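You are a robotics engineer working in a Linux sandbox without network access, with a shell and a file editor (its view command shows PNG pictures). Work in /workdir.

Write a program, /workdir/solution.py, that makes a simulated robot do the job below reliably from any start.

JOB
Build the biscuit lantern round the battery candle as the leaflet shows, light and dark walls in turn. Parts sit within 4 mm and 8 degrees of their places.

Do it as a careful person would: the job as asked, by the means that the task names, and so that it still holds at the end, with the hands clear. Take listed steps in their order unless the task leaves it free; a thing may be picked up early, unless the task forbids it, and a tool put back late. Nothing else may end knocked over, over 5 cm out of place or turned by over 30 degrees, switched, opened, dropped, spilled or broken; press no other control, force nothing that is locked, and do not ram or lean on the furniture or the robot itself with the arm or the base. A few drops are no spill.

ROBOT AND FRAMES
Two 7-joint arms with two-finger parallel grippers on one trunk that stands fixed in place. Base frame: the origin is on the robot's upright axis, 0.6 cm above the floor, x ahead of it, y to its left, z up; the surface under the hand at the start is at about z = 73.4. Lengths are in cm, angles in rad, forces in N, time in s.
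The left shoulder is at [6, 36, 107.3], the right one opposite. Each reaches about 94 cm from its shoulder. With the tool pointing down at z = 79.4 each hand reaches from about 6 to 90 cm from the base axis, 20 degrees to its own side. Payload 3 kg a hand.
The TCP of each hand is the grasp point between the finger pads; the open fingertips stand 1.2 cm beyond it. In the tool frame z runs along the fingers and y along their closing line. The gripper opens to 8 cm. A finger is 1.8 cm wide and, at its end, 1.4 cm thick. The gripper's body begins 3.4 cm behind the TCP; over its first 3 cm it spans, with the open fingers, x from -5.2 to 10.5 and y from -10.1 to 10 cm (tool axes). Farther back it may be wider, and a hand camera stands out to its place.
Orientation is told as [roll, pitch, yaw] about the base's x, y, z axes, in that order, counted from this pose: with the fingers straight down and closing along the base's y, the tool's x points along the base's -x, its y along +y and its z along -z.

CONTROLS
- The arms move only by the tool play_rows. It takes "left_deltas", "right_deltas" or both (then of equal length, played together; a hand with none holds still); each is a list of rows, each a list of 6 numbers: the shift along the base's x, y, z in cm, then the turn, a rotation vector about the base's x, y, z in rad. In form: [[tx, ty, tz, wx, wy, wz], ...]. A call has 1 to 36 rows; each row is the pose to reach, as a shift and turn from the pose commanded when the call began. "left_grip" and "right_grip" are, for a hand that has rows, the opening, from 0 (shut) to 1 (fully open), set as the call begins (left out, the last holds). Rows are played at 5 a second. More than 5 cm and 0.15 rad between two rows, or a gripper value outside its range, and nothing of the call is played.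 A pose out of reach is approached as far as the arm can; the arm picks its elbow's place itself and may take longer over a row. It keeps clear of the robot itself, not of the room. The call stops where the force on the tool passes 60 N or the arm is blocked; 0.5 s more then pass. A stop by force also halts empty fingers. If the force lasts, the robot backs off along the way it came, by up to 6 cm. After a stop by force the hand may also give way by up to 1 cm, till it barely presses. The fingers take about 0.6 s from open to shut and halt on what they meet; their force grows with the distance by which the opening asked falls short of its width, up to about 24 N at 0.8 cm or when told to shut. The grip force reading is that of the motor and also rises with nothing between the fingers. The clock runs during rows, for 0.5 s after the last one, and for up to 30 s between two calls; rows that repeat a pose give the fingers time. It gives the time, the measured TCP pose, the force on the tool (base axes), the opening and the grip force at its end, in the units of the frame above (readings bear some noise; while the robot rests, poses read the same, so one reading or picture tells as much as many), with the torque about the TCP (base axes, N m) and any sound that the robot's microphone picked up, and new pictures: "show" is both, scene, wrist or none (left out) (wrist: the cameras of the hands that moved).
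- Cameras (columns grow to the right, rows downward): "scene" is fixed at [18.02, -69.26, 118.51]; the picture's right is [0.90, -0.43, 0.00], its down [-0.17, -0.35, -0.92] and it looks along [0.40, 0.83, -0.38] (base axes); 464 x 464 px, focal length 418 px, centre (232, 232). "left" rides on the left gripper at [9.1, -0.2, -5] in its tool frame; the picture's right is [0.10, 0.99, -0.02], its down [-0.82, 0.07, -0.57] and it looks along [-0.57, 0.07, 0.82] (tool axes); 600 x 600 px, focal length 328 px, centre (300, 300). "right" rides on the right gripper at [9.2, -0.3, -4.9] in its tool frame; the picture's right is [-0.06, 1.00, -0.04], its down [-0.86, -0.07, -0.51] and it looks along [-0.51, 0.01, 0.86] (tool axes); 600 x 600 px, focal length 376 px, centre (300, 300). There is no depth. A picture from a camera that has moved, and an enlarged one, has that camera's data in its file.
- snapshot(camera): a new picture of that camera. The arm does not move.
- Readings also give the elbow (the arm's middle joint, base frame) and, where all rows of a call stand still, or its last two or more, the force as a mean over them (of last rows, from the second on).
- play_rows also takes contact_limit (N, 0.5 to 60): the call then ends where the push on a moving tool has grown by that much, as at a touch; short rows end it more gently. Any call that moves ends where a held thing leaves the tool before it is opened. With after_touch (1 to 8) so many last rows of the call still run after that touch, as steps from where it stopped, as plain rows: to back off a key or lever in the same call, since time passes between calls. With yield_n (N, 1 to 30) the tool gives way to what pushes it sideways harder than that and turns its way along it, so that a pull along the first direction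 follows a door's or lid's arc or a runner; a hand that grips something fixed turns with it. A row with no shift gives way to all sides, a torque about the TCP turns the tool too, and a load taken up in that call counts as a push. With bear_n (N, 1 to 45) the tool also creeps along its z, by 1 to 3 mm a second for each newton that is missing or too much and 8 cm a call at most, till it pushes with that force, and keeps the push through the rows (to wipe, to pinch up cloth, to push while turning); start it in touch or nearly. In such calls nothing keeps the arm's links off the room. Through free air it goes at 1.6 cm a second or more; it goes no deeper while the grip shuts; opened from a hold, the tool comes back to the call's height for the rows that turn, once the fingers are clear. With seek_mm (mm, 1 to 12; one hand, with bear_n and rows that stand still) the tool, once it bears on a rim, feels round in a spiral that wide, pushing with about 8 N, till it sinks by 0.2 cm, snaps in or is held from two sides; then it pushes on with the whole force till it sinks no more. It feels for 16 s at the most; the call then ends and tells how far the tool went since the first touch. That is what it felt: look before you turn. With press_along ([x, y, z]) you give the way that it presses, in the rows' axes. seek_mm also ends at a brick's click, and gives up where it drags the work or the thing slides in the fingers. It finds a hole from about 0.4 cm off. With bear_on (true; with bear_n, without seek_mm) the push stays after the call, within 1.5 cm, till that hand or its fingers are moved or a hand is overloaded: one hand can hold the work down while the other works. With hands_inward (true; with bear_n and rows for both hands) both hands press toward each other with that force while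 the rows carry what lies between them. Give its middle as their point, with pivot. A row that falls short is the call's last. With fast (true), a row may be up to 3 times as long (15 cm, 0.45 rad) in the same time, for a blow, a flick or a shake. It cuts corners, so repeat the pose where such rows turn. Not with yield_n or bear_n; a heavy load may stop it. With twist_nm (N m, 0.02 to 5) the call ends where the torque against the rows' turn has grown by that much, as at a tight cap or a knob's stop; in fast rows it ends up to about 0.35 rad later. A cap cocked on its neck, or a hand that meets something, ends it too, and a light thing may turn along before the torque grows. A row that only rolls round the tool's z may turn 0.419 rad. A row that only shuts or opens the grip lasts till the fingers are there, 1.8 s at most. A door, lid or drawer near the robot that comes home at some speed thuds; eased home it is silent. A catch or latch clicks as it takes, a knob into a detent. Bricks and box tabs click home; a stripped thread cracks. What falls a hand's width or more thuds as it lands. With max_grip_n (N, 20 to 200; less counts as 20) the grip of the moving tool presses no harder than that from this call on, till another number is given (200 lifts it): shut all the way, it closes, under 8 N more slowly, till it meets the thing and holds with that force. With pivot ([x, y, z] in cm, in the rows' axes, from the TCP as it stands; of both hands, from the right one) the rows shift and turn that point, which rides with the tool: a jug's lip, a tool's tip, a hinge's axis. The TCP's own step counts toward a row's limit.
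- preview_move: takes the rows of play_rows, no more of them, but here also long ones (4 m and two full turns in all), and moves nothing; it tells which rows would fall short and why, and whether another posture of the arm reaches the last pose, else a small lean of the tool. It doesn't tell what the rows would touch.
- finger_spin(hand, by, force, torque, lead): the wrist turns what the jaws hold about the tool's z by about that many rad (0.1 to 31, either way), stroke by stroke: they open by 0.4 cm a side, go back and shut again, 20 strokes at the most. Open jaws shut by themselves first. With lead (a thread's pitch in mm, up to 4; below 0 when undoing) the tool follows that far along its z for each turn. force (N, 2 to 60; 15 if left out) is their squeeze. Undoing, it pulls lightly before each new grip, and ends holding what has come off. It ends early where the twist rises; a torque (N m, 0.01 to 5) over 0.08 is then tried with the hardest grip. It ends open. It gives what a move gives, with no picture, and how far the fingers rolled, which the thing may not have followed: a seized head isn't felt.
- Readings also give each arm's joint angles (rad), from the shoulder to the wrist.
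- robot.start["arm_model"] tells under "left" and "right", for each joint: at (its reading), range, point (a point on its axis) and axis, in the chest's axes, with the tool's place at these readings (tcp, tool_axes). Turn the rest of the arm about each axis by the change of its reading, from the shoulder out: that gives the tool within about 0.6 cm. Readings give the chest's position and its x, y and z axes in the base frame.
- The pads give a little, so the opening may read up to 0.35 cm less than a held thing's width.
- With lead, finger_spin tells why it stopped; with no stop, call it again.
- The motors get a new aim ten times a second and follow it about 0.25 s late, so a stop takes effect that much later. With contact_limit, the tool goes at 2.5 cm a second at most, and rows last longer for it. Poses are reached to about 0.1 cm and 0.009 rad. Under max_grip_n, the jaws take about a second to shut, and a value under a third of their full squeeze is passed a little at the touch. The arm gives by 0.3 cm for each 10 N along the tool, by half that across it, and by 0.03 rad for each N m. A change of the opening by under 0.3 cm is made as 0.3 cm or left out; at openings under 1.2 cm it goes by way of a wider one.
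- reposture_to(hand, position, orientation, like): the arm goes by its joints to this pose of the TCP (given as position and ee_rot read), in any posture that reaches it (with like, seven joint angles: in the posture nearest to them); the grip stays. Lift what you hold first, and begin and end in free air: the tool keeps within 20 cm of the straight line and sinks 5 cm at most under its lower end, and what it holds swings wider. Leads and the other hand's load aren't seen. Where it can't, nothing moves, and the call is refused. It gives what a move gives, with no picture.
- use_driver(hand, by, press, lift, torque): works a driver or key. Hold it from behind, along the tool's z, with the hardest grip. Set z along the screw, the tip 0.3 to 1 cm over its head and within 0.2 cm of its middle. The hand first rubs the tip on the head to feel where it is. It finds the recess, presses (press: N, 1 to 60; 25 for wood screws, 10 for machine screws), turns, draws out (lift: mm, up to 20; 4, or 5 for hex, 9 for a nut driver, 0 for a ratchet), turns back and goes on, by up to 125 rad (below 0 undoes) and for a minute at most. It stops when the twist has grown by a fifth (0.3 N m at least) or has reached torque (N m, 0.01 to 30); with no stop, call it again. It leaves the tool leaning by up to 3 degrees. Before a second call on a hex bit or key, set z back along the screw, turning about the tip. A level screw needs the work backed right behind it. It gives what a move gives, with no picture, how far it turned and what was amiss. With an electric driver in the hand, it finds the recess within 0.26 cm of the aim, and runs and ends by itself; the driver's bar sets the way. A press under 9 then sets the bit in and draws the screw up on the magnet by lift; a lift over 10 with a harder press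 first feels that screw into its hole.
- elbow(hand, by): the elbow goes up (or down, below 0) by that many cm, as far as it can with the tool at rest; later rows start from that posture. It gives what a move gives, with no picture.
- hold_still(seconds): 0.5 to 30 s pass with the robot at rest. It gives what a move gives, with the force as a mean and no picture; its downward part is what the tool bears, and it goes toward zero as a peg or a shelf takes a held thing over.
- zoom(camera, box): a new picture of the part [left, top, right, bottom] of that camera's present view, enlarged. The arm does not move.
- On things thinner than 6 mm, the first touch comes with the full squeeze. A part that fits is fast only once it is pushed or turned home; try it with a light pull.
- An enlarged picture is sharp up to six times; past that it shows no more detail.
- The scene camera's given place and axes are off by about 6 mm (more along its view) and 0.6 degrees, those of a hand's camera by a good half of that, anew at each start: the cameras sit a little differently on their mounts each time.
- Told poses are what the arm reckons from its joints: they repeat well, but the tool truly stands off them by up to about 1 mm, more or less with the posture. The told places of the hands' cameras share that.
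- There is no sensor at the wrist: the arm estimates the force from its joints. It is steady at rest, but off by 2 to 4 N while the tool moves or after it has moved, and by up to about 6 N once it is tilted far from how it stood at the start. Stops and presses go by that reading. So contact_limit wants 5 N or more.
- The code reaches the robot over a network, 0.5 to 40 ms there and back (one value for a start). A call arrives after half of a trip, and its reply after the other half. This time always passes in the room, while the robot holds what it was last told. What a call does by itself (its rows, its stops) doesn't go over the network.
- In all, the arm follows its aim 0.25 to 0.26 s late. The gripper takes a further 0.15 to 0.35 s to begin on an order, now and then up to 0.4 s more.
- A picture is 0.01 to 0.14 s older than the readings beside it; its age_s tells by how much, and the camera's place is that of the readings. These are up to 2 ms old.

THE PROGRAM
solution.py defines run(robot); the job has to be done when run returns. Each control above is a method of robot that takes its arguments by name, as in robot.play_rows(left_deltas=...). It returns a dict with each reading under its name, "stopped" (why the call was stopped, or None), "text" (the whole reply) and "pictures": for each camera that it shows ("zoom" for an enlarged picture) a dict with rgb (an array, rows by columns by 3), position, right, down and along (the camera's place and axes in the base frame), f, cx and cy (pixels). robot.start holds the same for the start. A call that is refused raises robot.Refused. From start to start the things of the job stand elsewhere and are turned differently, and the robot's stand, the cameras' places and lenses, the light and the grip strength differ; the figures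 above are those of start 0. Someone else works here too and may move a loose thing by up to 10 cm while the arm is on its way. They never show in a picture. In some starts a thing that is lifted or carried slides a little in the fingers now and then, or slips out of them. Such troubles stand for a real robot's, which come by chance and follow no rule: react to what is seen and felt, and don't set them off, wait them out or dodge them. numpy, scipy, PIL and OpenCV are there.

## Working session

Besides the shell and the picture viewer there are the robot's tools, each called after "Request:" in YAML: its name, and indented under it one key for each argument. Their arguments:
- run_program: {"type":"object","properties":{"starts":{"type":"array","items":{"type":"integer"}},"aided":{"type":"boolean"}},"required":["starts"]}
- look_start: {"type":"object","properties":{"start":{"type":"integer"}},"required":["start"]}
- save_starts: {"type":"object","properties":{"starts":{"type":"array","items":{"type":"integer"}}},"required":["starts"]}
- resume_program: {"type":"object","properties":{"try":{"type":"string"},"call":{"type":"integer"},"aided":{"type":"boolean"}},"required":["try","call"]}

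Start 0 reads:
time_s: 0.0
left_position: [59.24, 28.75, 105.13]
left_ee_rot: [0.0, 0.0, 0.0]
left_wrist_force: [0.0, 0.0, 0.0]
left_moment: [0.0, 0.0, 0.0]
left_finger_gap: 7.99
left_finger_force: 0.1
left_joint angles: [0.094, -0.01, 0.04, 2.133, 0.0, 1.019, 0.136]
left_elbow: [13.9, 34.91, 138.99]
right_position: [52.55, -12.84, 99.27]
right_ee_rot: [0.0, 0.0, 0.0]
right_wrist_force: [0.0, 0.0, 0.0]
right_moment: [0.0, 0.0, 0.0]
right_finger_gap: 7.99
right_finger_force: 0.1
right_joint angles: [0.354, 0.014, 0.106, 2.267, -0.002, 0.86, 0.461]
right_elbow: [13.8, -32.21, 138.81]
chest position: [-0.01, -0.01, 107.31]
chest axes: [[1.0, 0.0005, 0.0], [-0.0005, 1.0, 0.0], [0.0, 0.0, 1.0]]
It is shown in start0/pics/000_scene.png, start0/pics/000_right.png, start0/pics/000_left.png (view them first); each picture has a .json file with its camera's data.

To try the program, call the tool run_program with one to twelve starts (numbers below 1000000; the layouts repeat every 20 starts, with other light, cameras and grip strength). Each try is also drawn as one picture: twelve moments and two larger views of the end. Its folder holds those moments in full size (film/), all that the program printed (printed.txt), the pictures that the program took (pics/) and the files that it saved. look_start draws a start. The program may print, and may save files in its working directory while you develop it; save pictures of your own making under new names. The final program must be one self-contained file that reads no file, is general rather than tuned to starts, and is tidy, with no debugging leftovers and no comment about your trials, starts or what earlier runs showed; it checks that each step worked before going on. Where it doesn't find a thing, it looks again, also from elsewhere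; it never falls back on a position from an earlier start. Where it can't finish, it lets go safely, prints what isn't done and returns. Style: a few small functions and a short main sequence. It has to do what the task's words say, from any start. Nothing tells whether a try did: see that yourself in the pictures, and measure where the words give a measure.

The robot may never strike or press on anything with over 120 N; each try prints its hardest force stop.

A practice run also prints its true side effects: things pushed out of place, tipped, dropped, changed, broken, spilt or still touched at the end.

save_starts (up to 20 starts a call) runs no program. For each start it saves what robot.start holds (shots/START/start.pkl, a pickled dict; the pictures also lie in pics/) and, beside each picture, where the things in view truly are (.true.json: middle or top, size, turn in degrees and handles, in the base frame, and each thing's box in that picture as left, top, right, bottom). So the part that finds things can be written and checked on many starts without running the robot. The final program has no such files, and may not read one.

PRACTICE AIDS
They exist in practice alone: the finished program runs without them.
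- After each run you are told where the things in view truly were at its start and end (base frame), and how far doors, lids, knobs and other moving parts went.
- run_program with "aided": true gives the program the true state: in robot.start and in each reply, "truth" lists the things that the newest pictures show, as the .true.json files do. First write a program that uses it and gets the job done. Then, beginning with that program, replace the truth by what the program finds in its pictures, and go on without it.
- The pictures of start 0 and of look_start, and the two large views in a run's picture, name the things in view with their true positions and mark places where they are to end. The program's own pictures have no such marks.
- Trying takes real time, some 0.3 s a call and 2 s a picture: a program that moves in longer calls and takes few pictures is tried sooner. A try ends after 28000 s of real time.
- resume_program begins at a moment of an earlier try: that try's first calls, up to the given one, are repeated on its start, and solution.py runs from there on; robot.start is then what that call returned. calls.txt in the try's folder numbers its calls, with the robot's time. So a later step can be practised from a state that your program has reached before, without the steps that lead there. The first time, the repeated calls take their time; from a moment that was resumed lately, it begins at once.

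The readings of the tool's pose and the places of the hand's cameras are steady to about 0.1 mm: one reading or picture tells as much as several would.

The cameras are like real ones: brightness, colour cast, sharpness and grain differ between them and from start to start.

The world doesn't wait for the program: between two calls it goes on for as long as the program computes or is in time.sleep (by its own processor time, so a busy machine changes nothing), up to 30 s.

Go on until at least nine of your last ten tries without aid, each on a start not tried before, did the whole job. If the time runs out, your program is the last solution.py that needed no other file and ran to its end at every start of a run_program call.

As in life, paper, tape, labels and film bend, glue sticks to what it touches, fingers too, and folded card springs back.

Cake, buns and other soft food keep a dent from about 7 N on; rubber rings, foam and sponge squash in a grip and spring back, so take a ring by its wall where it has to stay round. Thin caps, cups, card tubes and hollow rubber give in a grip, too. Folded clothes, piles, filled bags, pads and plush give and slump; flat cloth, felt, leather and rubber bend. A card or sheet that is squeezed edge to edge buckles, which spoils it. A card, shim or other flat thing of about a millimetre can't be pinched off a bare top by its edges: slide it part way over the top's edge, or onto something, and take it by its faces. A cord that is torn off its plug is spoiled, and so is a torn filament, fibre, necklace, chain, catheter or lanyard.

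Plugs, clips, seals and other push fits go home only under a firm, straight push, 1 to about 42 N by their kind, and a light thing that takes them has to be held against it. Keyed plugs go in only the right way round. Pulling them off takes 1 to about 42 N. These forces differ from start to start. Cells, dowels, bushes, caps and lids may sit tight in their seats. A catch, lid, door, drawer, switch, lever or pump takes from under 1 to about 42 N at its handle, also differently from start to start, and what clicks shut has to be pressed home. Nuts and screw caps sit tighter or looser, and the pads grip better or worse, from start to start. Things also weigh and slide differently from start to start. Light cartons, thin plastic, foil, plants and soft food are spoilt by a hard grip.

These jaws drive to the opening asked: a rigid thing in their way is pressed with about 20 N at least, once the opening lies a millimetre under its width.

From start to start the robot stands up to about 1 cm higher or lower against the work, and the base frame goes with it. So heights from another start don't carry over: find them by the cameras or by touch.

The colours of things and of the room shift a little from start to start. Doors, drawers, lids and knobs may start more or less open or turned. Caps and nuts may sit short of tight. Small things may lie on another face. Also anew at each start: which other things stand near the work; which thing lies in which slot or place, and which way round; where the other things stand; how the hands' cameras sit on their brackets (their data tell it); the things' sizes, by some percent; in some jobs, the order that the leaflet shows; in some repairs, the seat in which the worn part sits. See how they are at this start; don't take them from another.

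```bash
cd /workdir; ls -laR . | head -50; cat start0/pics/*.json; nproc; python3 -V
```

```text
.:
total 16
drwxr-xr-x  4 agent agent 4096 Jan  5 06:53 .
drwxr-xr-x 22 root  root  4096 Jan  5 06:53 ..
drwxr-xr-x  2 agent agent 4096 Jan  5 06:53 pics
drwxr-xr-x  3 agent agent 4096 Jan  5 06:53 start0

./pics:
total 8
drwxr-xr-x 2 agent agent 4096 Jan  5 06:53 .
drwxr-xr-x 4 agent agent 4096 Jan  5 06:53 ..

./start0:
total 12
drwxr-xr-x 3 agent agent 4096 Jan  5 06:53 .
drwxr-xr-x 4 agent agent 4096 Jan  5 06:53 ..
drwxr-xr-x 2 agent agent 4096 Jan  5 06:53 pics

./start0/pics:
total 1492
drwxr-xr-x 2 agent agent   4096 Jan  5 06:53 .
drwxr-xr-x 3 agent agent   4096 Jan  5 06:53 ..
-rw-r--r-- 1 agent agent    194 Jan  1  1970 000_left.json
-rw-r--r-- 1 agent agent 563104 Jan  1  1970 000_left.png
-rw-r--r-- 1 agent agent    194 Jan  1  1970 000_right.json
-rw-r--r-- 1 agent agent 546360 Jan  1  1970 000_right.png
-rw-r--r-- 1 agent agent    195 Jan  1  1970 000_scene.json
-rw-r--r-- 1 agent agent 389218 Jan  1  1970 000_scene.png
{"position": [50.0, 28.52, 110.15], "right": [-0.0979, 0.995, 0.0172], "down": [0.8162, 0.0704, 0.5734], "along": [0.5693, 0.0702, -0.8192], "f": 327.8, "cx": 300.0, "cy": 300.0, "age_s": 0.049}{"position": [43.4, -13.15, 104.18], "right": [0.0617, 0.9972, 0.0418], "down": [0.86, -0.0743, 0.5048], "along": [0.5065, 0.0048, -0.8622], "f": 376.1, "cx": 300.0, "cy": 300.0, "age_s": 0.039}{"position": [18.02, -69.26, 118.51], "right": [0.9025, -0.4307, 0.0], "down": [-0.1657, -0.3472, -0.923], "along": [0.3975, 0.833, -0.3848], "f": 418.2, "cx": 232.0, "cy": 232.0, "age_s": 0.026}2
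Python 3.13.15
```

View /workdir/start0/pics/000_scene.png

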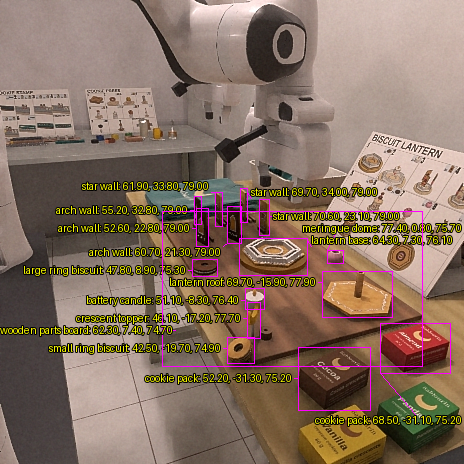

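View /workdir/start0/pics/000_right.png

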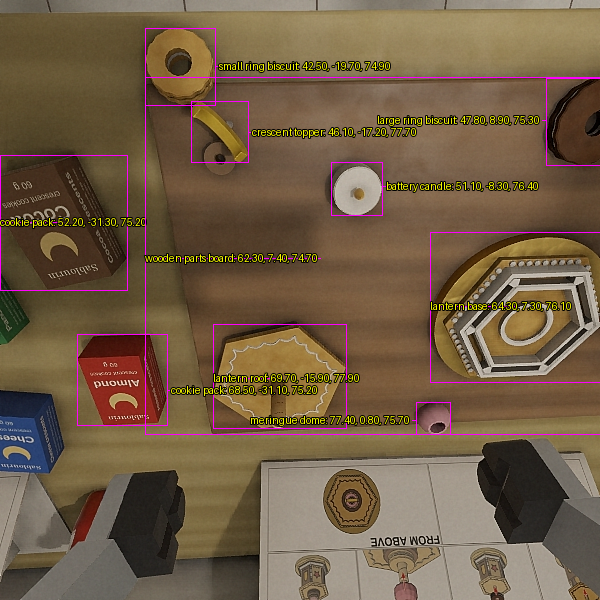

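View /workdir/start0/pics/000_left.png

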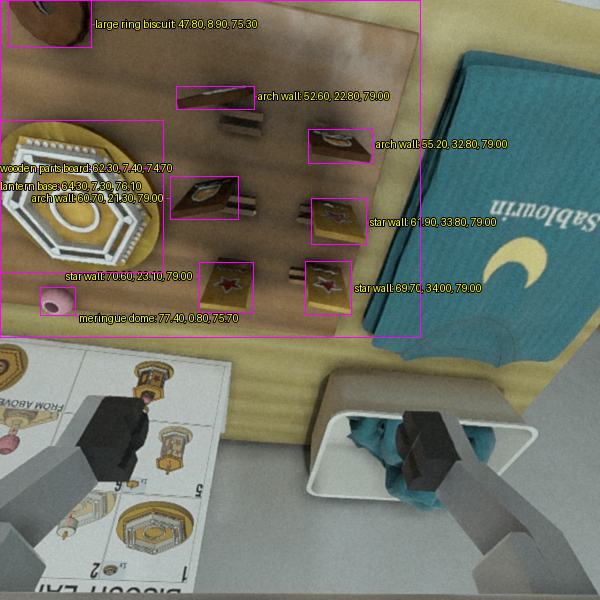

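Request:
save_starts:
  starts: [0,1,2,3,4,5,6,7,8,9,10,11,12,13,14,15,16,17,18,19]

```text
shots/0: start.pkl, pics/000_scene.true.json, pics/000_right.true.json, pics/000_left.true.json
shots/1: start.pkl, pics/000_scene.true.json, pics/000_right.true.json, pics/000_left.true.json
shots/2: start.pkl, pics/000_scene.true.json, pics/000_right.true.json, pics/000_left.true.json
shots/3: start.pkl, pics/000_scene.true.json, pics/000_right.true.json, pics/000_left.true.json
shots/4: start.pkl, pics/000_scene.true.json, pics/000_right.true.json, pics/000_left.true.json
shots/5: start.pkl, pics/000_scene.true.json, pics/000_right.true.json, pics/000_left.true.json
shots/6: start.pkl, pics/000_scene.true.json, pics/000_right.true.json, pics/000_left.true.json
shots/7: start.pkl, pics/000_scene.true.json, pics/000_right.true.json, pics/000_left.true.json
shots/8: start.pkl, pics/000_scene.true.json, pics/000_right.true.json, pics/000_left.true.json
shots/9: start.pkl, pics/000_scene.true.json, pics/000_right.true.json, pics/000_left.true.json
shots/10: start.pkl, pics/000_scene.true.json, pics/000_right.true.json, pics/000_left.true.json
shots/11: start.pkl, pics/000_scene.true.json, pics/000_right.true.json, pics/000_left.true.json
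shots/12: start.pkl, pics/000_scene.true.json, pics/000_right.true.json, pics/000_left.true.json
shots/13: start.pkl, 
shots/14: start.pkl, pics/000_scene.true.json, pics/000_right.true.json, pics/000_left.true.json
shots/15: start.pkl, pics/000_scene.true.json, pics/000_right.true.json, pics/000_left.true.json
shots/16: start.pkl, pics/000_scene.true.json, pics/000_right.true.json, pics/000_left.true.json
shots/17: start.pkl, pics/000_scene.true.json, pics/000_right.true.json, pics/000_left.true.json
shots/18: start.pkl, pics/000_scene.true.json, pics/000_right.true.json, pics/000_left.true.json
shots/19: start.pkl, pics/000_scene.true.json, pics/000_right.true.json, pics/000_left.true.json
```

```bash
cd /workdir; ls -R shots/0; cat shots/0/pics/*scene.true.json; python3 -c "
import pickle
d=pickle.load(open('shots/0/start.pkl','rb'))
for k,v in d.items():
    if k!='pictures': print(k,v)
"; pip list 2>/dev/null; free -g; which gcc g++ cc
```

```text
shots/0:
pics
start.pkl

shots/0/pics:
000_left.json
000_left.png
000_left.true.json
000_right.json
000_right.png
000_right.true.json
000_scene.json
000_scene.png
000_scene.true.json
{"time_s": 0.0, "things": [{"name": "battery candle", "centre": [51.1, -8.3, 76.4], "size": [3.6, 3.6, 3.5], "yaw": 148.0, "tilt": 0, "foot_top_z": [74.6, 78.1], "box": [245, 288, 264, 309]}, {"name": "star wall", "centre": [61.9, 33.8, 79.0], "size": [4.6, 0.6, 8.8], "yaw": -96.0, "tilt": 0, "foot_top_z": [74.6, 83.4], "box": [215, 192, 222, 226]}, {"name": "arch wall", "centre": [55.2, 32.8, 79.0], "size": [4.6, 0.6, 8.8], "yaw": -93.0, "tilt": 0, "foot_top_z": [74.6, 83.4], "box": [194, 196, 201, 224]}, {"name": "star wall", "centre": [70.6, 23.1, 79.0], "size": [4.6, 0.6, 8.8], "yaw": -93.0, "tilt": 0, "foot_top_z": [74.6, 83.4], "box":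 [259, 199, 269, 235]}, {"name": "arch wall", "centre": [52.6, 22.8, 79.0], "size": [4.6, 0.6, 8.8], "yaw": 103.0, "tilt": 0, "foot_top_z": [74.6, 83.4], "box": [196, 208, 208, 246]}, {"name": "star wall", "centre": [69.7, 34.0, 79.0], "size": [4.6, 0.6, 8.8], "yaw": 82.0, "tilt": 0, "foot_top_z": [74.6, 83.4], "box": [240, 188, 247, 222]}, {"name": "arch wall", "centre": [60.7, 21.3, 79.0], "size": [4.6, 0.6, 8.8], "yaw": -75.0, "tilt": 0, "foot_top_z": [74.6, 83.4], "box": [227, 206, 241, 243]}, {"name": "lantern roof", "centre": [69.7, -15.9, 77.9], "size": [13.8, 12.0, 6.6], "yaw": -80.0, "tilt": 0, "foot_top_z": [74.6, 81.2], "box": [322, 271, 392, 317]}, {"name": "large ring biscuit", "centre": [47.8, 8.9, 75.3], "size": [5.6, 5.6, 1.3], "yaw": 8.0, "tilt": 0, "foot_top_z": [74.6, 75.9], "box": [192, 259, 217, 276]}, {"name": "small ring biscuit", "centre": [42.5, -19.7, 74.9], "size": [4.2, 4.2, 1.3], "yaw": -103.0, "tilt": 26, "foot_top_z": [73.3, 76.6], "box": [227, 337, 254, 363]}, {"name": "meringue dome", "centre": [77.4, 0.8, 75.7], "size": [3.5, 3.5, 2.2], "yaw": 79.0, "tilt": 0, "foot_top_z": [74.6, 76.8], "box": [327, 250, 343, 263]}, {"name": "crescent topper", "centre": [46.1, -17.2, 77.7], "size": [4.0, 0.7, 6.1], "yaw": 38.0, "tilt": 0, "foot_top_z": [74.6, 80.7], "box": [247, 302, 260, 338]}, {"name": "cookie pack", "centre": [52.2, -31.3, 75.2], "size": [5.5, 8.8, 3.5], "yaw": -82.0, "tilt": 0, "foot_top_z": [73.4, 76.9], "box": [298, 347, 370, 410]}, {"name": "lantern base", "centre": [64.3, 7.3, 76.1], "size": [16.0, 16.0, 3.0], "yaw": -93.0, "tilt": 0, "foot_top_z": [74.6, 77.6], "box": [239, 238, 307, 275]}, {"name": "wooden parts board", "centre": [62.3, 7.4, 74.7], "size": [61.9, 34.9, 2.6], "yaw": -93.0, "tilt": 0, "foot_top_z": [73.4, 76.0],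 "box": [162, 211, 422, 366]}, {"name": "cookie pack", "centre": [68.5, -31.1, 75.2], "size": [5.5, 8.8, 3.5], "yaw": -93.0, "tilt": 0, "foot_top_z": [73.4, 76.9], "box": [380, 323, 450, 373]}]}stopped None
text time_s: 0.0
left_position: [59.24, 28.75, 105.13]
left_ee_rot: [0.0, 0.0, 0.0]
left_wrist_force: [0.0, 0.0, 0.0]
left_moment: [0.0, 0.0, 0.0]
left_finger_gap: 7.99
left_finger_force: 0.1
left_joint angles: [0.094, -0.01, 0.04, 2.133, 0.0, 1.019, 0.136]
left_elbow: [13.9, 34.91, 138.99]
right_position: [52.55, -12.84, 99.27]
right_ee_rot: [0.0, 0.0, 0.0]
right_wrist_force: [0.0, 0.0, 0.0]
right_moment: [0.0, 0.0, 0.0]
right_finger_gap: 7.99
right_finger_force: 0.1
right_joint angles: [0.354, 0.014, 0.106, 2.267, -0.002, 0.86, 0.461]
right_elbow: [13.8, -32.21, 138.81]
chest position: [-0.01, -0.01, 107.31]
chest axes: [[1.0, 0.0005, 0.0], [-0.0005, 1.0, 0.0], [0.0, 0.0, 1.0]]
time_s 0.0
left_position [59.24, 28.75, 105.13]
left_ee_rot [0.0, 0.0, 0.0]
left_wrist_force [0.0, 0.0, 0.0]
left_moment [0.0, 0.0, 0.0]
left_finger_gap 7.99
left_finger_force 0.1
left_joint angles [0.094, -0.01, 0.04, 2.133, 0.0, 1.019, 0.136]
left_elbow [13.9, 34.91, 138.99]
right_position [52.55, -12.84, 99.27]
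right_ee_rot [0.0, 0.0, 0.0]
right_wrist_force [0.0, 0.0, 0.0]
right_moment [0.0, 0.0, 0.0]
right_finger_gap 7.99
right_finger_force 0.1
right_joint angles [0.354, 0.014, 0.106, 2.267, -0.002, 0.86, 0.461]
right_elbow [13.8, -32.21, 138.81]
chest position [-0.01, -0.01, 107.31]
chest axes [[1.0, 0.0005, 0.0], [-0.0005, 1.0, 0.0], [0.0, 0.0, 1.0]]
arm_model {'left': {'at': [0.09512, -0.0096, 0.04049, 2.13314, -0.00017, 1.01875, 0.13579], 'range': [[-2.86234, 2.86234], [-1.72788, 1.72788], [-2.86234, 2.86234], [0.10472, 3.03687], [-2.86234, 2.86234], [-0.57596, 3.12414], [-3.64774, 2.07694]], 'point': [[6.0, 36.0, 0.0], [6.0, 36.0, 0.0], [5.7, 36.03, 31.6], [13.87, 34.91, 31.68], [50.55, 29.91, 18.54], [50.55, 29.91, 18.54], [59.26, 28.73, 7.84]], 'axis': [[0.0, 0.0, -1.0], [0.0949, 0.9955, 0.0], [0.0096, -0.0009, -1.0], [0.1352, 0.9908, 0.0004], [-0.8434, 0.1149, 0.5249], [0.1353, 0.9908, 0.0005], [0.0005, -0.0006, 1.0]], 'slides': [False, False, False, False, False, False, False], 'tcp': [59.25, 28.74, -2.16], 'tool_axes': [[-1.0, 0.0, 0.0005], [0.0, 1.0, 0.0006], [-0.0005, 0.0006, -1.0]]}, 'right': {'at': [0.35465, 0.01361, 0.10629, 2.26788, -0.0014, 0.8601, 0.46147], 'range': [[-2.86234, 2.86234], [-1.72788, 1.72788], [-2.86234, 2.86234], [0.10472, 3.03687], [-2.86234, 2.86234], [-0.57596, 3.12414], [-3.64774, 2.07694]], 'point': [[6.0, -36.0, 0.0], [6.0, -36.0, 0.0], [6.4, -35.85, 31.6], [13.79, -32.18, 31.49], [44.67, -16.82, 12.69], [44.67, -16.82, 12.69], [52.54, -12.89, 1.99]], 'axis': [[0.0, 0.0, 1.0], [-0.3473, 0.9377, 0.0], [0.0127, 0.0047, 0.9999], [-0.4448, 0.8956, 0.0014], [0.6784, 0.338, -0.6523], [-0.4457, 0.8952, 0.0003], [0.0, 0.0004, -1.0]], 'slides': [False, False, False, False, False, False, False], 'tcp': [52.54, -12.89, -8.01], 'tool_axes': [[-1.0,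 -0.0004, 0.0], [-0.0004, 1.0, 0.0004], [0.0, 0.0004, -1.0]]}}
               total        used        free      shared  buff/cache   available
Mem:               3           0           3           0           0           3
Swap:              0           0           0which: no gcc in (/usr/local/sbin:/usr/local/bin:/usr/sbin:/usr/bin:/sbin:/bin)
which: no g++ in (/usr/local/sbin:/usr/local/bin:/usr/sbin:/usr/bin:/sbin:/bin)
which: no cc in (/usr/local/sbin:/usr/local/bin:/usr/sbin:/usr/bin:/sbin:/bin)
```

```bash
cd /workdir; python3 -c "
import cv2,numpy,scipy,PIL;print(cv2.__version__,numpy.__version__,scipy.__version__)
import json,glob
for s in range(20):
    T={}
    for f in glob.glob(f'shots/{s}/pics/*.true.json'):
        for t in json.load(open(f))['things']:
            T[(t['name'],tuple(t['centre']))]=t
    print('--',s)
    for k,t in sorted(T.items()):
        print(' ',t['name'][:14],*t['centre'],'|',*t['size'],'|',int(t['yaw']),t['tilt'],t['foot_top_z'][0],[ (a,b) for a,b in t.items() if a not in ('name','centre','size','yaw','tilt','foot_top_z','box')] or '')
" | head -150; ls shots/13/pics
```

```text
4.12.0 2.3.5 1.16.1
-- 0
  arch wall 52.6 22.8 79.0 | 4.6 0.6 8.8 | 103 0 74.6 
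  arch wall 55.2 32.8 79.0 | 4.6 0.6 8.8 | -93 0 74.6 
  arch wall 60.7 21.3 79.0 | 4.6 0.6 8.8 | -75 0 74.6 
  battery candle 51.1 -8.3 76.4 | 3.6 3.6 3.5 | 148 0 74.6 
  cookie pack 52.2 -31.3 75.2 | 5.5 8.8 3.5 | -82 0 73.4 
  cookie pack 68.5 -31.1 75.2 | 5.5 8.8 3.5 | -93 0 73.4 
  crescent toppe 46.1 -17.2 77.7 | 4.0 0.7 6.1 | 38 0 74.6 
  lantern base 64.3 7.3 76.1 | 16.0 16.0 3.0 | -93 0 74.6 
  lantern roof 69.7 -15.9 77.9 | 13.8 12.0 6.6 | -80 0 74.6 
  large ring bis 47.8 8.9 75.3 | 5.6 5.6 1.3 | 8 0 74.6 
  meringue dome 77.4 0.8 75.7 | 3.5 3.5 2.2 | 79 0 74.6 
  small ring bis 42.5 -19.7 74.9 | 4.2 4.2 1.3 | -103 26 73.3 
  star wall 61.9 33.8 79.0 | 4.6 0.6 8.8 | -96 0 74.6 
  star wall 69.7 34.0 79.0 | 4.6 0.6 8.8 | 82 0 74.6 
  star wall 70.6 23.1 79.0 | 4.6 0.6 8.8 | -93 0 74.6 
  wooden parts b 62.3 7.4 74.7 | 61.9 34.9 2.6 | -93 0 73.4 
-- 1
  arch wall 55.3 41.1 80.3 | 4.6 0.6 8.7 | 107 0 76.0 
  arch wall 66.7 43.7 80.3 | 4.6 0.6 8.7 | 85 0 76.0 
  arch wall 73.5 35.8 80.3 | 4.6 0.6 8.7 | 94 0 76.0 
  battery candle 79.8 9.3 77.7 | 3.6 3.6 3.5 | -36 0 76.0 
  cookie pack 55.3 -28.8 77.3 | 5.1 8.1 3.9 | -26 90 74.8 
  cookie pack 62.3 -18.0 76.7 | 5.1 8.1 3.9 | -96 0 74.8 
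  crescent toppe 54.9 -9.5 79.0 | 4.0 0.7 6.0 | -3 0 76.0 
  lantern base 69.0 19.4 77.4 | 15.9 15.9 3.0 | -86 0 76.0 
  lantern roof 79.9 -3.2 79.2 | 13.7 11.9 6.5 | -10 0 76.0 
  large ring bis 64.8 1.9 76.6 | 5.6 5.6 1.3 | 51 0 76.0 
  meringue dome 51.4 15.8 77.1 | 3.5 3.5 2.2 | -40 0 76.0 
  small ring bis 52.5 9.4 76.6 | 4.2 4.2 1.3 | 43 0 76.0 
  star wall 59.9 33.1 80.3 | 4.6 0.6 8.7 | 85 0 76.0 
  star wall 63.7 37.2 80.3 | 4.6 0.6 8.7 | 80 0 76.0 
  star wall 70.2 44.2 80.3 | 4.6 0.6 8.7 | 81 0 76.0 
  wooden parts b 67.0 19.3 76.1 | 61.5 34.7 2.6 | -86 0 74.8 
-- 2
  arch wall 54.4 24.4 79.5 | 4.6 0.6 8.8 | -94 0 75.1 
  arch wall 62.4 23.8 79.5 | 4.6 0.6 8.8 | 86 0 75.1 
  arch wall 68.4 24.8 79.5 | 4.6 0.6 8.8 | 85 0 75.1 
  battery candle 50.8 -0.6 76.8 | 3.6 3.6 3.5 | -138 0 75.1 
  cookie pack 45.6 -39.1 75.5 | 5.0 8.0 3.3 | -69 0 73.9 
  crescent toppe 46.7 -28.3 78.1 | 4.0 0.7 6.1 | -103 0 75.1 
  folded teal t- 66.1 47.8 76.8 | 28.6 37.2 2.0 | -93 0 75.8 
  lantern base 63.1 -1.2 76.6 | 16.0 16.0 3.0 | -94 0 75.1 
  lantern roof 67.4 -24.7 78.4 | 13.8 12.0 6.6 | 53 0 75.1 
  large ring bis 50.8 -19.3 75.7 | 5.6 5.6 1.3 | 56 0 75.1 
  meringue dome 45.8 18.6 76.2 | 3.5 3.5 2.2 | 38 0 75.1 
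  small ring bis 44.5 -11.4 75.7 | 4.2 4.2 1.3 | -120 0 75.1 
  star wall 52.1 14.9 79.5 | 4.6 0.6 8.8 | 91 0 75.1 
  star wall 61.7 15.1 79.5 | 4.6 0.6 8.8 | 86 0 75.1 
  star wall 67.8 16.3 79.5 | 4.6 0.6 8.8 | -98 0 75.1 
  wooden parts b 61.1 -1.1 75.2 | 61.9 34.9 2.6 | -94 0 73.9 
-- 3
  arch wall 44.3 33.2 79.9 | 4.6 0.6 8.7 | -96 0 75.6 
  arch wall 51.6 31.4 79.9 | 4.6 0.6 8.7 | -100 0 75.6 
  arch wall 59.2 33.3 79.9 | 4.6 0.6 8.7 | 95 0 75.6 
  battery candle 38.3 35.5 77.3 | 3.6 3.6 3.5 | -114 0 75.6 
  cookie pack 56.3 -23.9 78.6 | 5.3 8.5 3.9 | -123 90 74.4 
  crescent toppe 47.3 -8.9 78.6 | 4.0 0.7 6.0 | -103 0 75.6 
  folded teal t- 52.5 65.0 77.3 | 28.6 37.2 2.0 | -82 0 76.3 
  lantern base 58.4 16.2 77.1 | 15.9 15.9 3.0 | -84 0 75.6 
  lantern roof 70.0 -7.4 78.9 | 13.8 11.9 6.6 | 63 0 75.6 
  large ring bis 71.5 17.9 76.2 | 5.6 5.6 1.3 | 153 0 75.6 
  meringue dome 45.2 2.9 76.7 | 3.5 3.5 2.2 | 99 0 75.6 
  small ring bis 40.6 2.4 76.2 | 4.2 4.2 1.3 | 42 0 75.6 
  star wall 43.0 40.4 79.9 | 4.6 0.6 8.7 | 101 0 75.6 
  star wall 53.2 40.7 79.9 | 4.6 0.6 8.7 | 96 0 75.6 
  star wall 63.0 41.1 79.9 | 4.6 0.6 8.7 | 102 0 75.6 
  wooden parts b 56.4 16.0 75.7 | 61.6 34.8 2.6 | -84 0 74.4 
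-- 4
  arch wall 55.6 25.5 78.6 | 4.3 0.6 8.2 | -92 0 74.6 
  arch wall 64.2 15.4 78.6 | 4.3 0.6 8.2 | -95 0 74.6 
  arch wall 69.1 14.7 78.6 | 4.3 0.6 8.2 | 79 0 74.6 
  battery candle 59.8 13.4 76.2 | 3.3 3.3 3.2 | -151 0 74.6 
  crescent toppe 50.6 -20.3 77.4 | 3.7 0.6 5.6 | -174 0 74.6 
  folded teal t- 69.1 49.2 76.4 | 28.6 37.2 2.0 | -94 0 75.4 
  folded teal t- 69.6 48.4 74.4 | 28.6 37.2 2.0 | -96 0 73.1 
  lantern base 65.3 0.3 76.0 | 14.8 14.8 2.8 | -95 0 74.6 
  lantern roof 71.9 -20.4 77.6 | 12.8 11.1 6.1 | 151 0 74.6 
  large ring bis 49.9 -30.2 74.1 | 5.2 5.2 1.2 | -81 0 73.5 
  meringue dome 50.3 11.9 75.6 | 3.2 3.2 2.0 | -101 0 74.6 
  small ring bis 46.9 -16.9 75.2 | 3.9 3.9 1.2 | -74 0 74.6 
  star wall 54.8 15.5 78.6 | 4.3 0.6 8.2 | -109 0 74.6 
  star wall 62.4 22.9 78.6 | 4.3 0.6 8.2 | -110 0 74.6 
  star wall 72.3 22.9 78.6 | 4.3 0.6 8.2 | 85 0 74.6 
  wooden parts b 63.4 0.4 74.7 | 57.5 32.4 2.4 | -95 0 73.4 
-- 5
  arch wall 57.2 16.3 78.7 | 4.4 0.6 8.4 | -93 0 74.5 
  arch wall 63.2 14.6 78.7 | 4.4 0.6 8.4 | 103 0 74.5 
  arch wall 63.2 24.6 78.7 | 4.4 0.6 8.4 | 100 0 74.5 
  battery candle 46.1 -0.2 75.6 | 3.4 3.4 3.3 | -84 27 73.2 
  cookie pack 55.7 -37.5 78.0 | 5.8 9.2 3.5 | -99 90 73.3 
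  crescent toppe 49.3 -25.9 77.4 | 3.8 0.7 5.8 | 60 0 74.5 
  folded teal t- 68.7 49.3 76.3 | 28.6 37.2 2.0 | -92 0 75.3 
  folded teal t- 69.3 48.5 74.3 | 28.6 37.2 2.0 | -95 0 73.0 
  lantern base 66.4 0.3 75.9 | 15.3 15.3 2.9 | -93 0 74.5 
  lantern roof 71.3 -18.3 77.7 | 13.3 11.5 6.3 | -86 0 74.5 
  large ring bis 55.6 -29.3 75.0 | 5.4 5.4 1.2 | 58 23 73.0 
  meringue dome 50.8 26.3 75.6 | 3.3 3.3 2.1 | -88 0 74.5 
  small ring bis 47.2 -11.6 75.1 | 4.0 4.0 1.2 | 99 0 74.5 
  star wall 55.4 23.2 78.7 | 4.4 0.6 8.4 | 104 0 74.5 
  star wall 72.5 15.4 78.7 | 4.4 0.6 8.4 | -93 0 74.5 
  star wall 74.3 23.4 78.7 | 4.4 0.6 8.4 | 89 0 74.5 
-- 6
  arch wall 57.1 12.3 80.1 | 4.4 0.6 8.4 | 96 0 75.9 
  arch wall 57.1 20.0 80.1 | 4.4 0.6 8.4 | 85 0 75.9 
  arch wall 66.5 20.8 80.1 | 4.4 0.6 8.4 | -89 0 75.9 
  battery candle 82.7 -4.1 77.6 | 3.4 3.4 3.3 | 45 0 75.9 
  cookie pack 61.6 -41.5 76.5 | 5.7 9.1 3.5 | -101 0 74.8 
  cookie pack 75.4 -41.7 76.5 | 5.7 9.1 3.5 | -96 0 74.8 
  crescent toppe 54.3 -29.2 78.8 | 3.8 0.7 5.8 | 87 0 75.9 
  lantern base 69.5 -2.8 77.3 | 15.2 15.2 2.8 | -89 0 75.9 
  lantern roof 77.5 -29.3 79.0 | 13.1 11.4 6.3 | 10 0 75.9 
  large ring bis 84.4 -14.7 76.5 | 5.3 5.3 1.2 | -75 0 75.9 
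  meringue dome 72.5 -17.4 77.0 | 3.3 3.3 2.1 | -114 0 75.9 
  small ring bis 50.8 -25.0 76.2 | 4.0 4.0 1.2 | 101 27 74.6 
  star wall 65.1 9.9 80.1 | 4.4 0.6 8.4 | 93 0 75.9 
  star wall 71.8 20.5 80.1 | 4.4 0.6 8.4 | 92 0 75.9 
  star wall 74.3 12.7 80.1 | 4.4 0.6 8.4 | -89 0 75.9 
  wooden parts b 67.6 -2.9 76.0 | 58.8 33.2 2.5 | -89 0 74.8 
-- 7
  arch wall 45.4 29.6 78.5 | 4.3 0.6 8.2 | -81 0 74.4 
  arch wall 46.8 36.6 78.5 | 4.3 0.6 8.2 | -84 0 74.4 
  arch wall 54.8 30.9 78.5 | 4.3 0.6 8.2 | -82 0 74.4 
  battery candle 55.1 -11.1 76.0 | 3.3 3.3 3.3 | -64 0 74.4 
  cookie pack 48.2 -25.9 75.0 | 5.5 8.8 3.5 | -91 0 73.2 
  crescent toppe 45.1 -12.9 77.2 | 3.7 0.7 5.7 | -38 0 74.4 
  folded teal t- 53.5 63.2 76.2 | 28.6 37.2 2.0 | -83 0 75.2 
  folded teal t- 54.2 62.5 74.2 | 28.6 37.2 2.0 | -86 0 72.9 
  lantern base 58.8 14.4 75.8 | 14.9 14.9 2.8 | -84 0 74.4 
  lantern roof 69.3 -10.5 77.4 | 12.9 11.2 6.1 | 49 0 74.4 
  large ring bis 41.2 -0.2 74.7 | 5.2 5.2 1.2 | -79 20 73.2 
  meringue dome 47.4 22.3 75.4 | 3.3 3.3 2.0 | 103 0 74.4 
  small ring bis 71.9 6.7 75.0 | 3.9 3.9 1.2 | -11 0 74.4 
  star wall 56.0 36.5 78.5 | 4.3 0.6 8.2 | 98 0 74.4 
  star wall 59.4 36.8 78.5 | 4.3 0.6 8.2 | 93 0 74.4 
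  star wall 59.7 28.8 78.5 | 4.3 0.6 8.2 | -96 0 74.4 
-- 8
  arch wall 65.2 39.7 79.6 | 4.5 0.6 8.5 | -86 0 75.3 
  arch wall 69.9 29.3 79.6 | 4.5 0.6 8.5 | -81 0 75.3 
  arch wall 77.0 33.1 79.6 | 4.5 0.6 8.5 | 81 0 75.3 
  battery candle 85.4 26.1 77.0 | 3.5 3.5 3.4 | 62 0 75.3 
  cookie pack 65.0 -21.6 76.0 | 5.6 9.0 3.8 | -87 0 74.2 
  crescent toppe 60.4 -7.4 78.3 | 3.9 0.7 5.9 | 90 0 75.3 
  folded teal t- 72.7 65.0 77.1 | 28.6 37.2 2.0 | -88 0 76.1 
  lantern base 74.1 16.0 76.8 | 15.5 15.5 2.9 | -89 0 75.3 
  lantern roof 76.3 -3.0 78.5 | 13.4 11.6 6.4 | 146 0 75.3 
  large ring bis 55.7 29.5 76.0 | 5.4 5.4 1.3 | -175 0 75.3 
  meringue dome 59.3 39.3 76.4 | 3.4 3.4 2.1 | 84 0 75.3 
  small ring bis 64.0 -9.5 76.0 | 4.1 4.1 1.3 | 118 0 75.3 
000_left.json
000_left.png
000_right.json
000_right.png
000_scene.json
000_scene.pngException ignored on flushing sys.stdout:
BrokenPipeError: [Errno 32] Broken pipe
```

```bash
cd /workdir; mkdir -p v; python3 -c "
import pickle,numpy as np,cv2
for cam in ['scene','left','right']:
  ims=[]
  for s in range(20):
    d=pickle.load(open(f'shots/{s}/start.pkl','rb'))
    im=cv2.resize(np.array(d['pictures'][cam]['rgb'])[...,::-1],(400,400),interpolation=cv2.INTER_AREA).copy()
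    cv2.putText(im,str(s),(5,25),0,.8,(0,0,255),2)
    ims.append(im)
    if cam=='scene': print(s,d['left_position'],d['right_position'],d['left_ee_rot'],d['pictures']['scene']['position'],[(d['pictures'][c]['f'],np.array(d['pictures'][c]['rgb']).shape[0]) for c in d['pictures']])
  cv2.imwrite(f'v/all_{cam}.jpg',np.vstack([np.hstack(ims[i*5:i*5+5]) for i in range(4)]))
"
```

```text
0 [59.24, 28.75, 105.13] [52.55, -12.84, 99.27] [0.0, 0.0, 0.0] [ 18.02 -69.26 118.51] [(418.2, 464), (376.1, 600), (327.8, 600)]
1 [37.79, 40.02, 103.61] [51.86, -2.54, 105.2] [0.0, -0.002, 0.002] [ 45.93  80.61 151.02] [(624.9, 464), (339.1, 600), (328.5, 600)]
2 [51.96, 24.35, 105.54] [49.83, -17.28, 105.43] [0.002, -0.002, 0.0] [ -1.19 -95.63 151.18] [(637.4, 464), (351.9, 600), (348.3, 600)]
3 [39.62, 57.07, 103.83] [59.2, -0.66, 99.82] [-0.002, 0.0, 0.0] [ 14.06  31.92 181.26] [(558.0, 464), (307.4, 600), (329.3, 600)]
4 [53.29, 31.48, 107.2] [60.03, -16.39, 108.49] [0.0, 0.0, 0.0] [ 19.69 -60.24 144.22] [(489.2, 464), (332.5, 600), (337.5, 600)]
5 [57.59, 36.38, 102.82] [52.57, -16.21, 106.01] [0.0, 0.0, 0.0] [ 15.59 -58.58 140.89] [(433.9, 464), (308.3, 600), (320.3, 600)]
6 [48.14, 21.19, 107.42] [61.15, -21.99, 101.18] [-0.002, -0.002, -0.002] [ 50.7   -5.85 179.11] [(358.6, 464), (336.9, 600), (368.7, 600)]
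7 [55.17, 39.53, 101.43] [48.33, -3.96, 104.09] [0.0, 0.0, 0.0] [-14.75  82.78 154.02] [(637.4, 464), (303.4, 600), (325.1, 600)]
8 [45.57, 46.71, 106.93] [53.17, -0.05, 109.65] [0.0, 0.0, 0.0] [ 42.92  60.15 160.83] [(504.6, 464), (359.0, 600), (333.9, 600)]
9 [47.18, 28.66, 103.17] [50.33, -11.88, 102.73] [0.0, 0.0, 0.0] [ 35.45  71.64 148.75] [(518.0, 464), (347.2, 600), (336.1, 600)]
10 [49.71, 26.54, 102.1] [56.88, -14.0, 103.71] [0.0, 0.0, 0.0] [  -9.58 -155.22  216.54] [(637.4, 464), (302.6, 600), (326.3, 600)]
11 [48.73, 23.88, 99.09] [58.87, -18.74, 100.4] [0.0, 0.0, 0.0] [ 52.72  43.58 160.32] [(561.6, 464), (352.7, 600), (362.5, 600)]
12 [50.9, 28.77, 102.73] [52.86, -12.45, 106.58] [0.0, 0.0, 0.0] [ 13.44 118.07 202.83] [(637.4, 464), (307.3, 600), (376.3, 600)]
13 [59.5, 34.83, 98.7] [61.91, -18.35, 104.92] [0.0, 0.002, -0.002] [ 16.7  -80.81 165.83] [(637.4, 464), (316.4, 600), (372.8, 600)]
14 [50.79, 37.53, 108.42] [48.31, -4.44, 101.47] [0.0, 0.0, 0.0] [ 52.84 -88.65 160.77] [(589.9, 464), (335.4, 600), (324.6, 600)]
15 [53.96, 29.51, 100.1] [62.6, -24.45, 102.55] [0.0, 0.002, -0.002] [ 39.97   2.89 172.09] [(464.8, 464), (305.3, 600), (370.3, 600)]
16 [52.56, 34.41, 105.48] [49.93, -14.66, 105.24] [0.0, -0.002, 0.0] [ 57.23  74.39 143.55] [(621.2, 464), (361.0, 600), (323.3, 600)]
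17 [59.77, 30.2, 107.63] [45.98, -23.43, 110.81] [0.0, 0.0, 0.0] [ 48.14 -60.4  155.37] [(560.7, 464), (350.1, 600), (338.4, 600)]
18 [51.7, 28.52, 106.43] [59.12, -16.3, 105.39] [0.0, 0.0, 0.002] [ 18.26  79.96 179.82] [(637.4, 464), (379.0, 600), (354.8, 600)]
19 [44.93, 35.88, 107.02] [47.92, -7.57, 105.04] [0.0, 0.0, 0.0] [ 35.29 -69.16 142.15] [(416.6, 464), (332.7, 600), (345.9, 600)]
```

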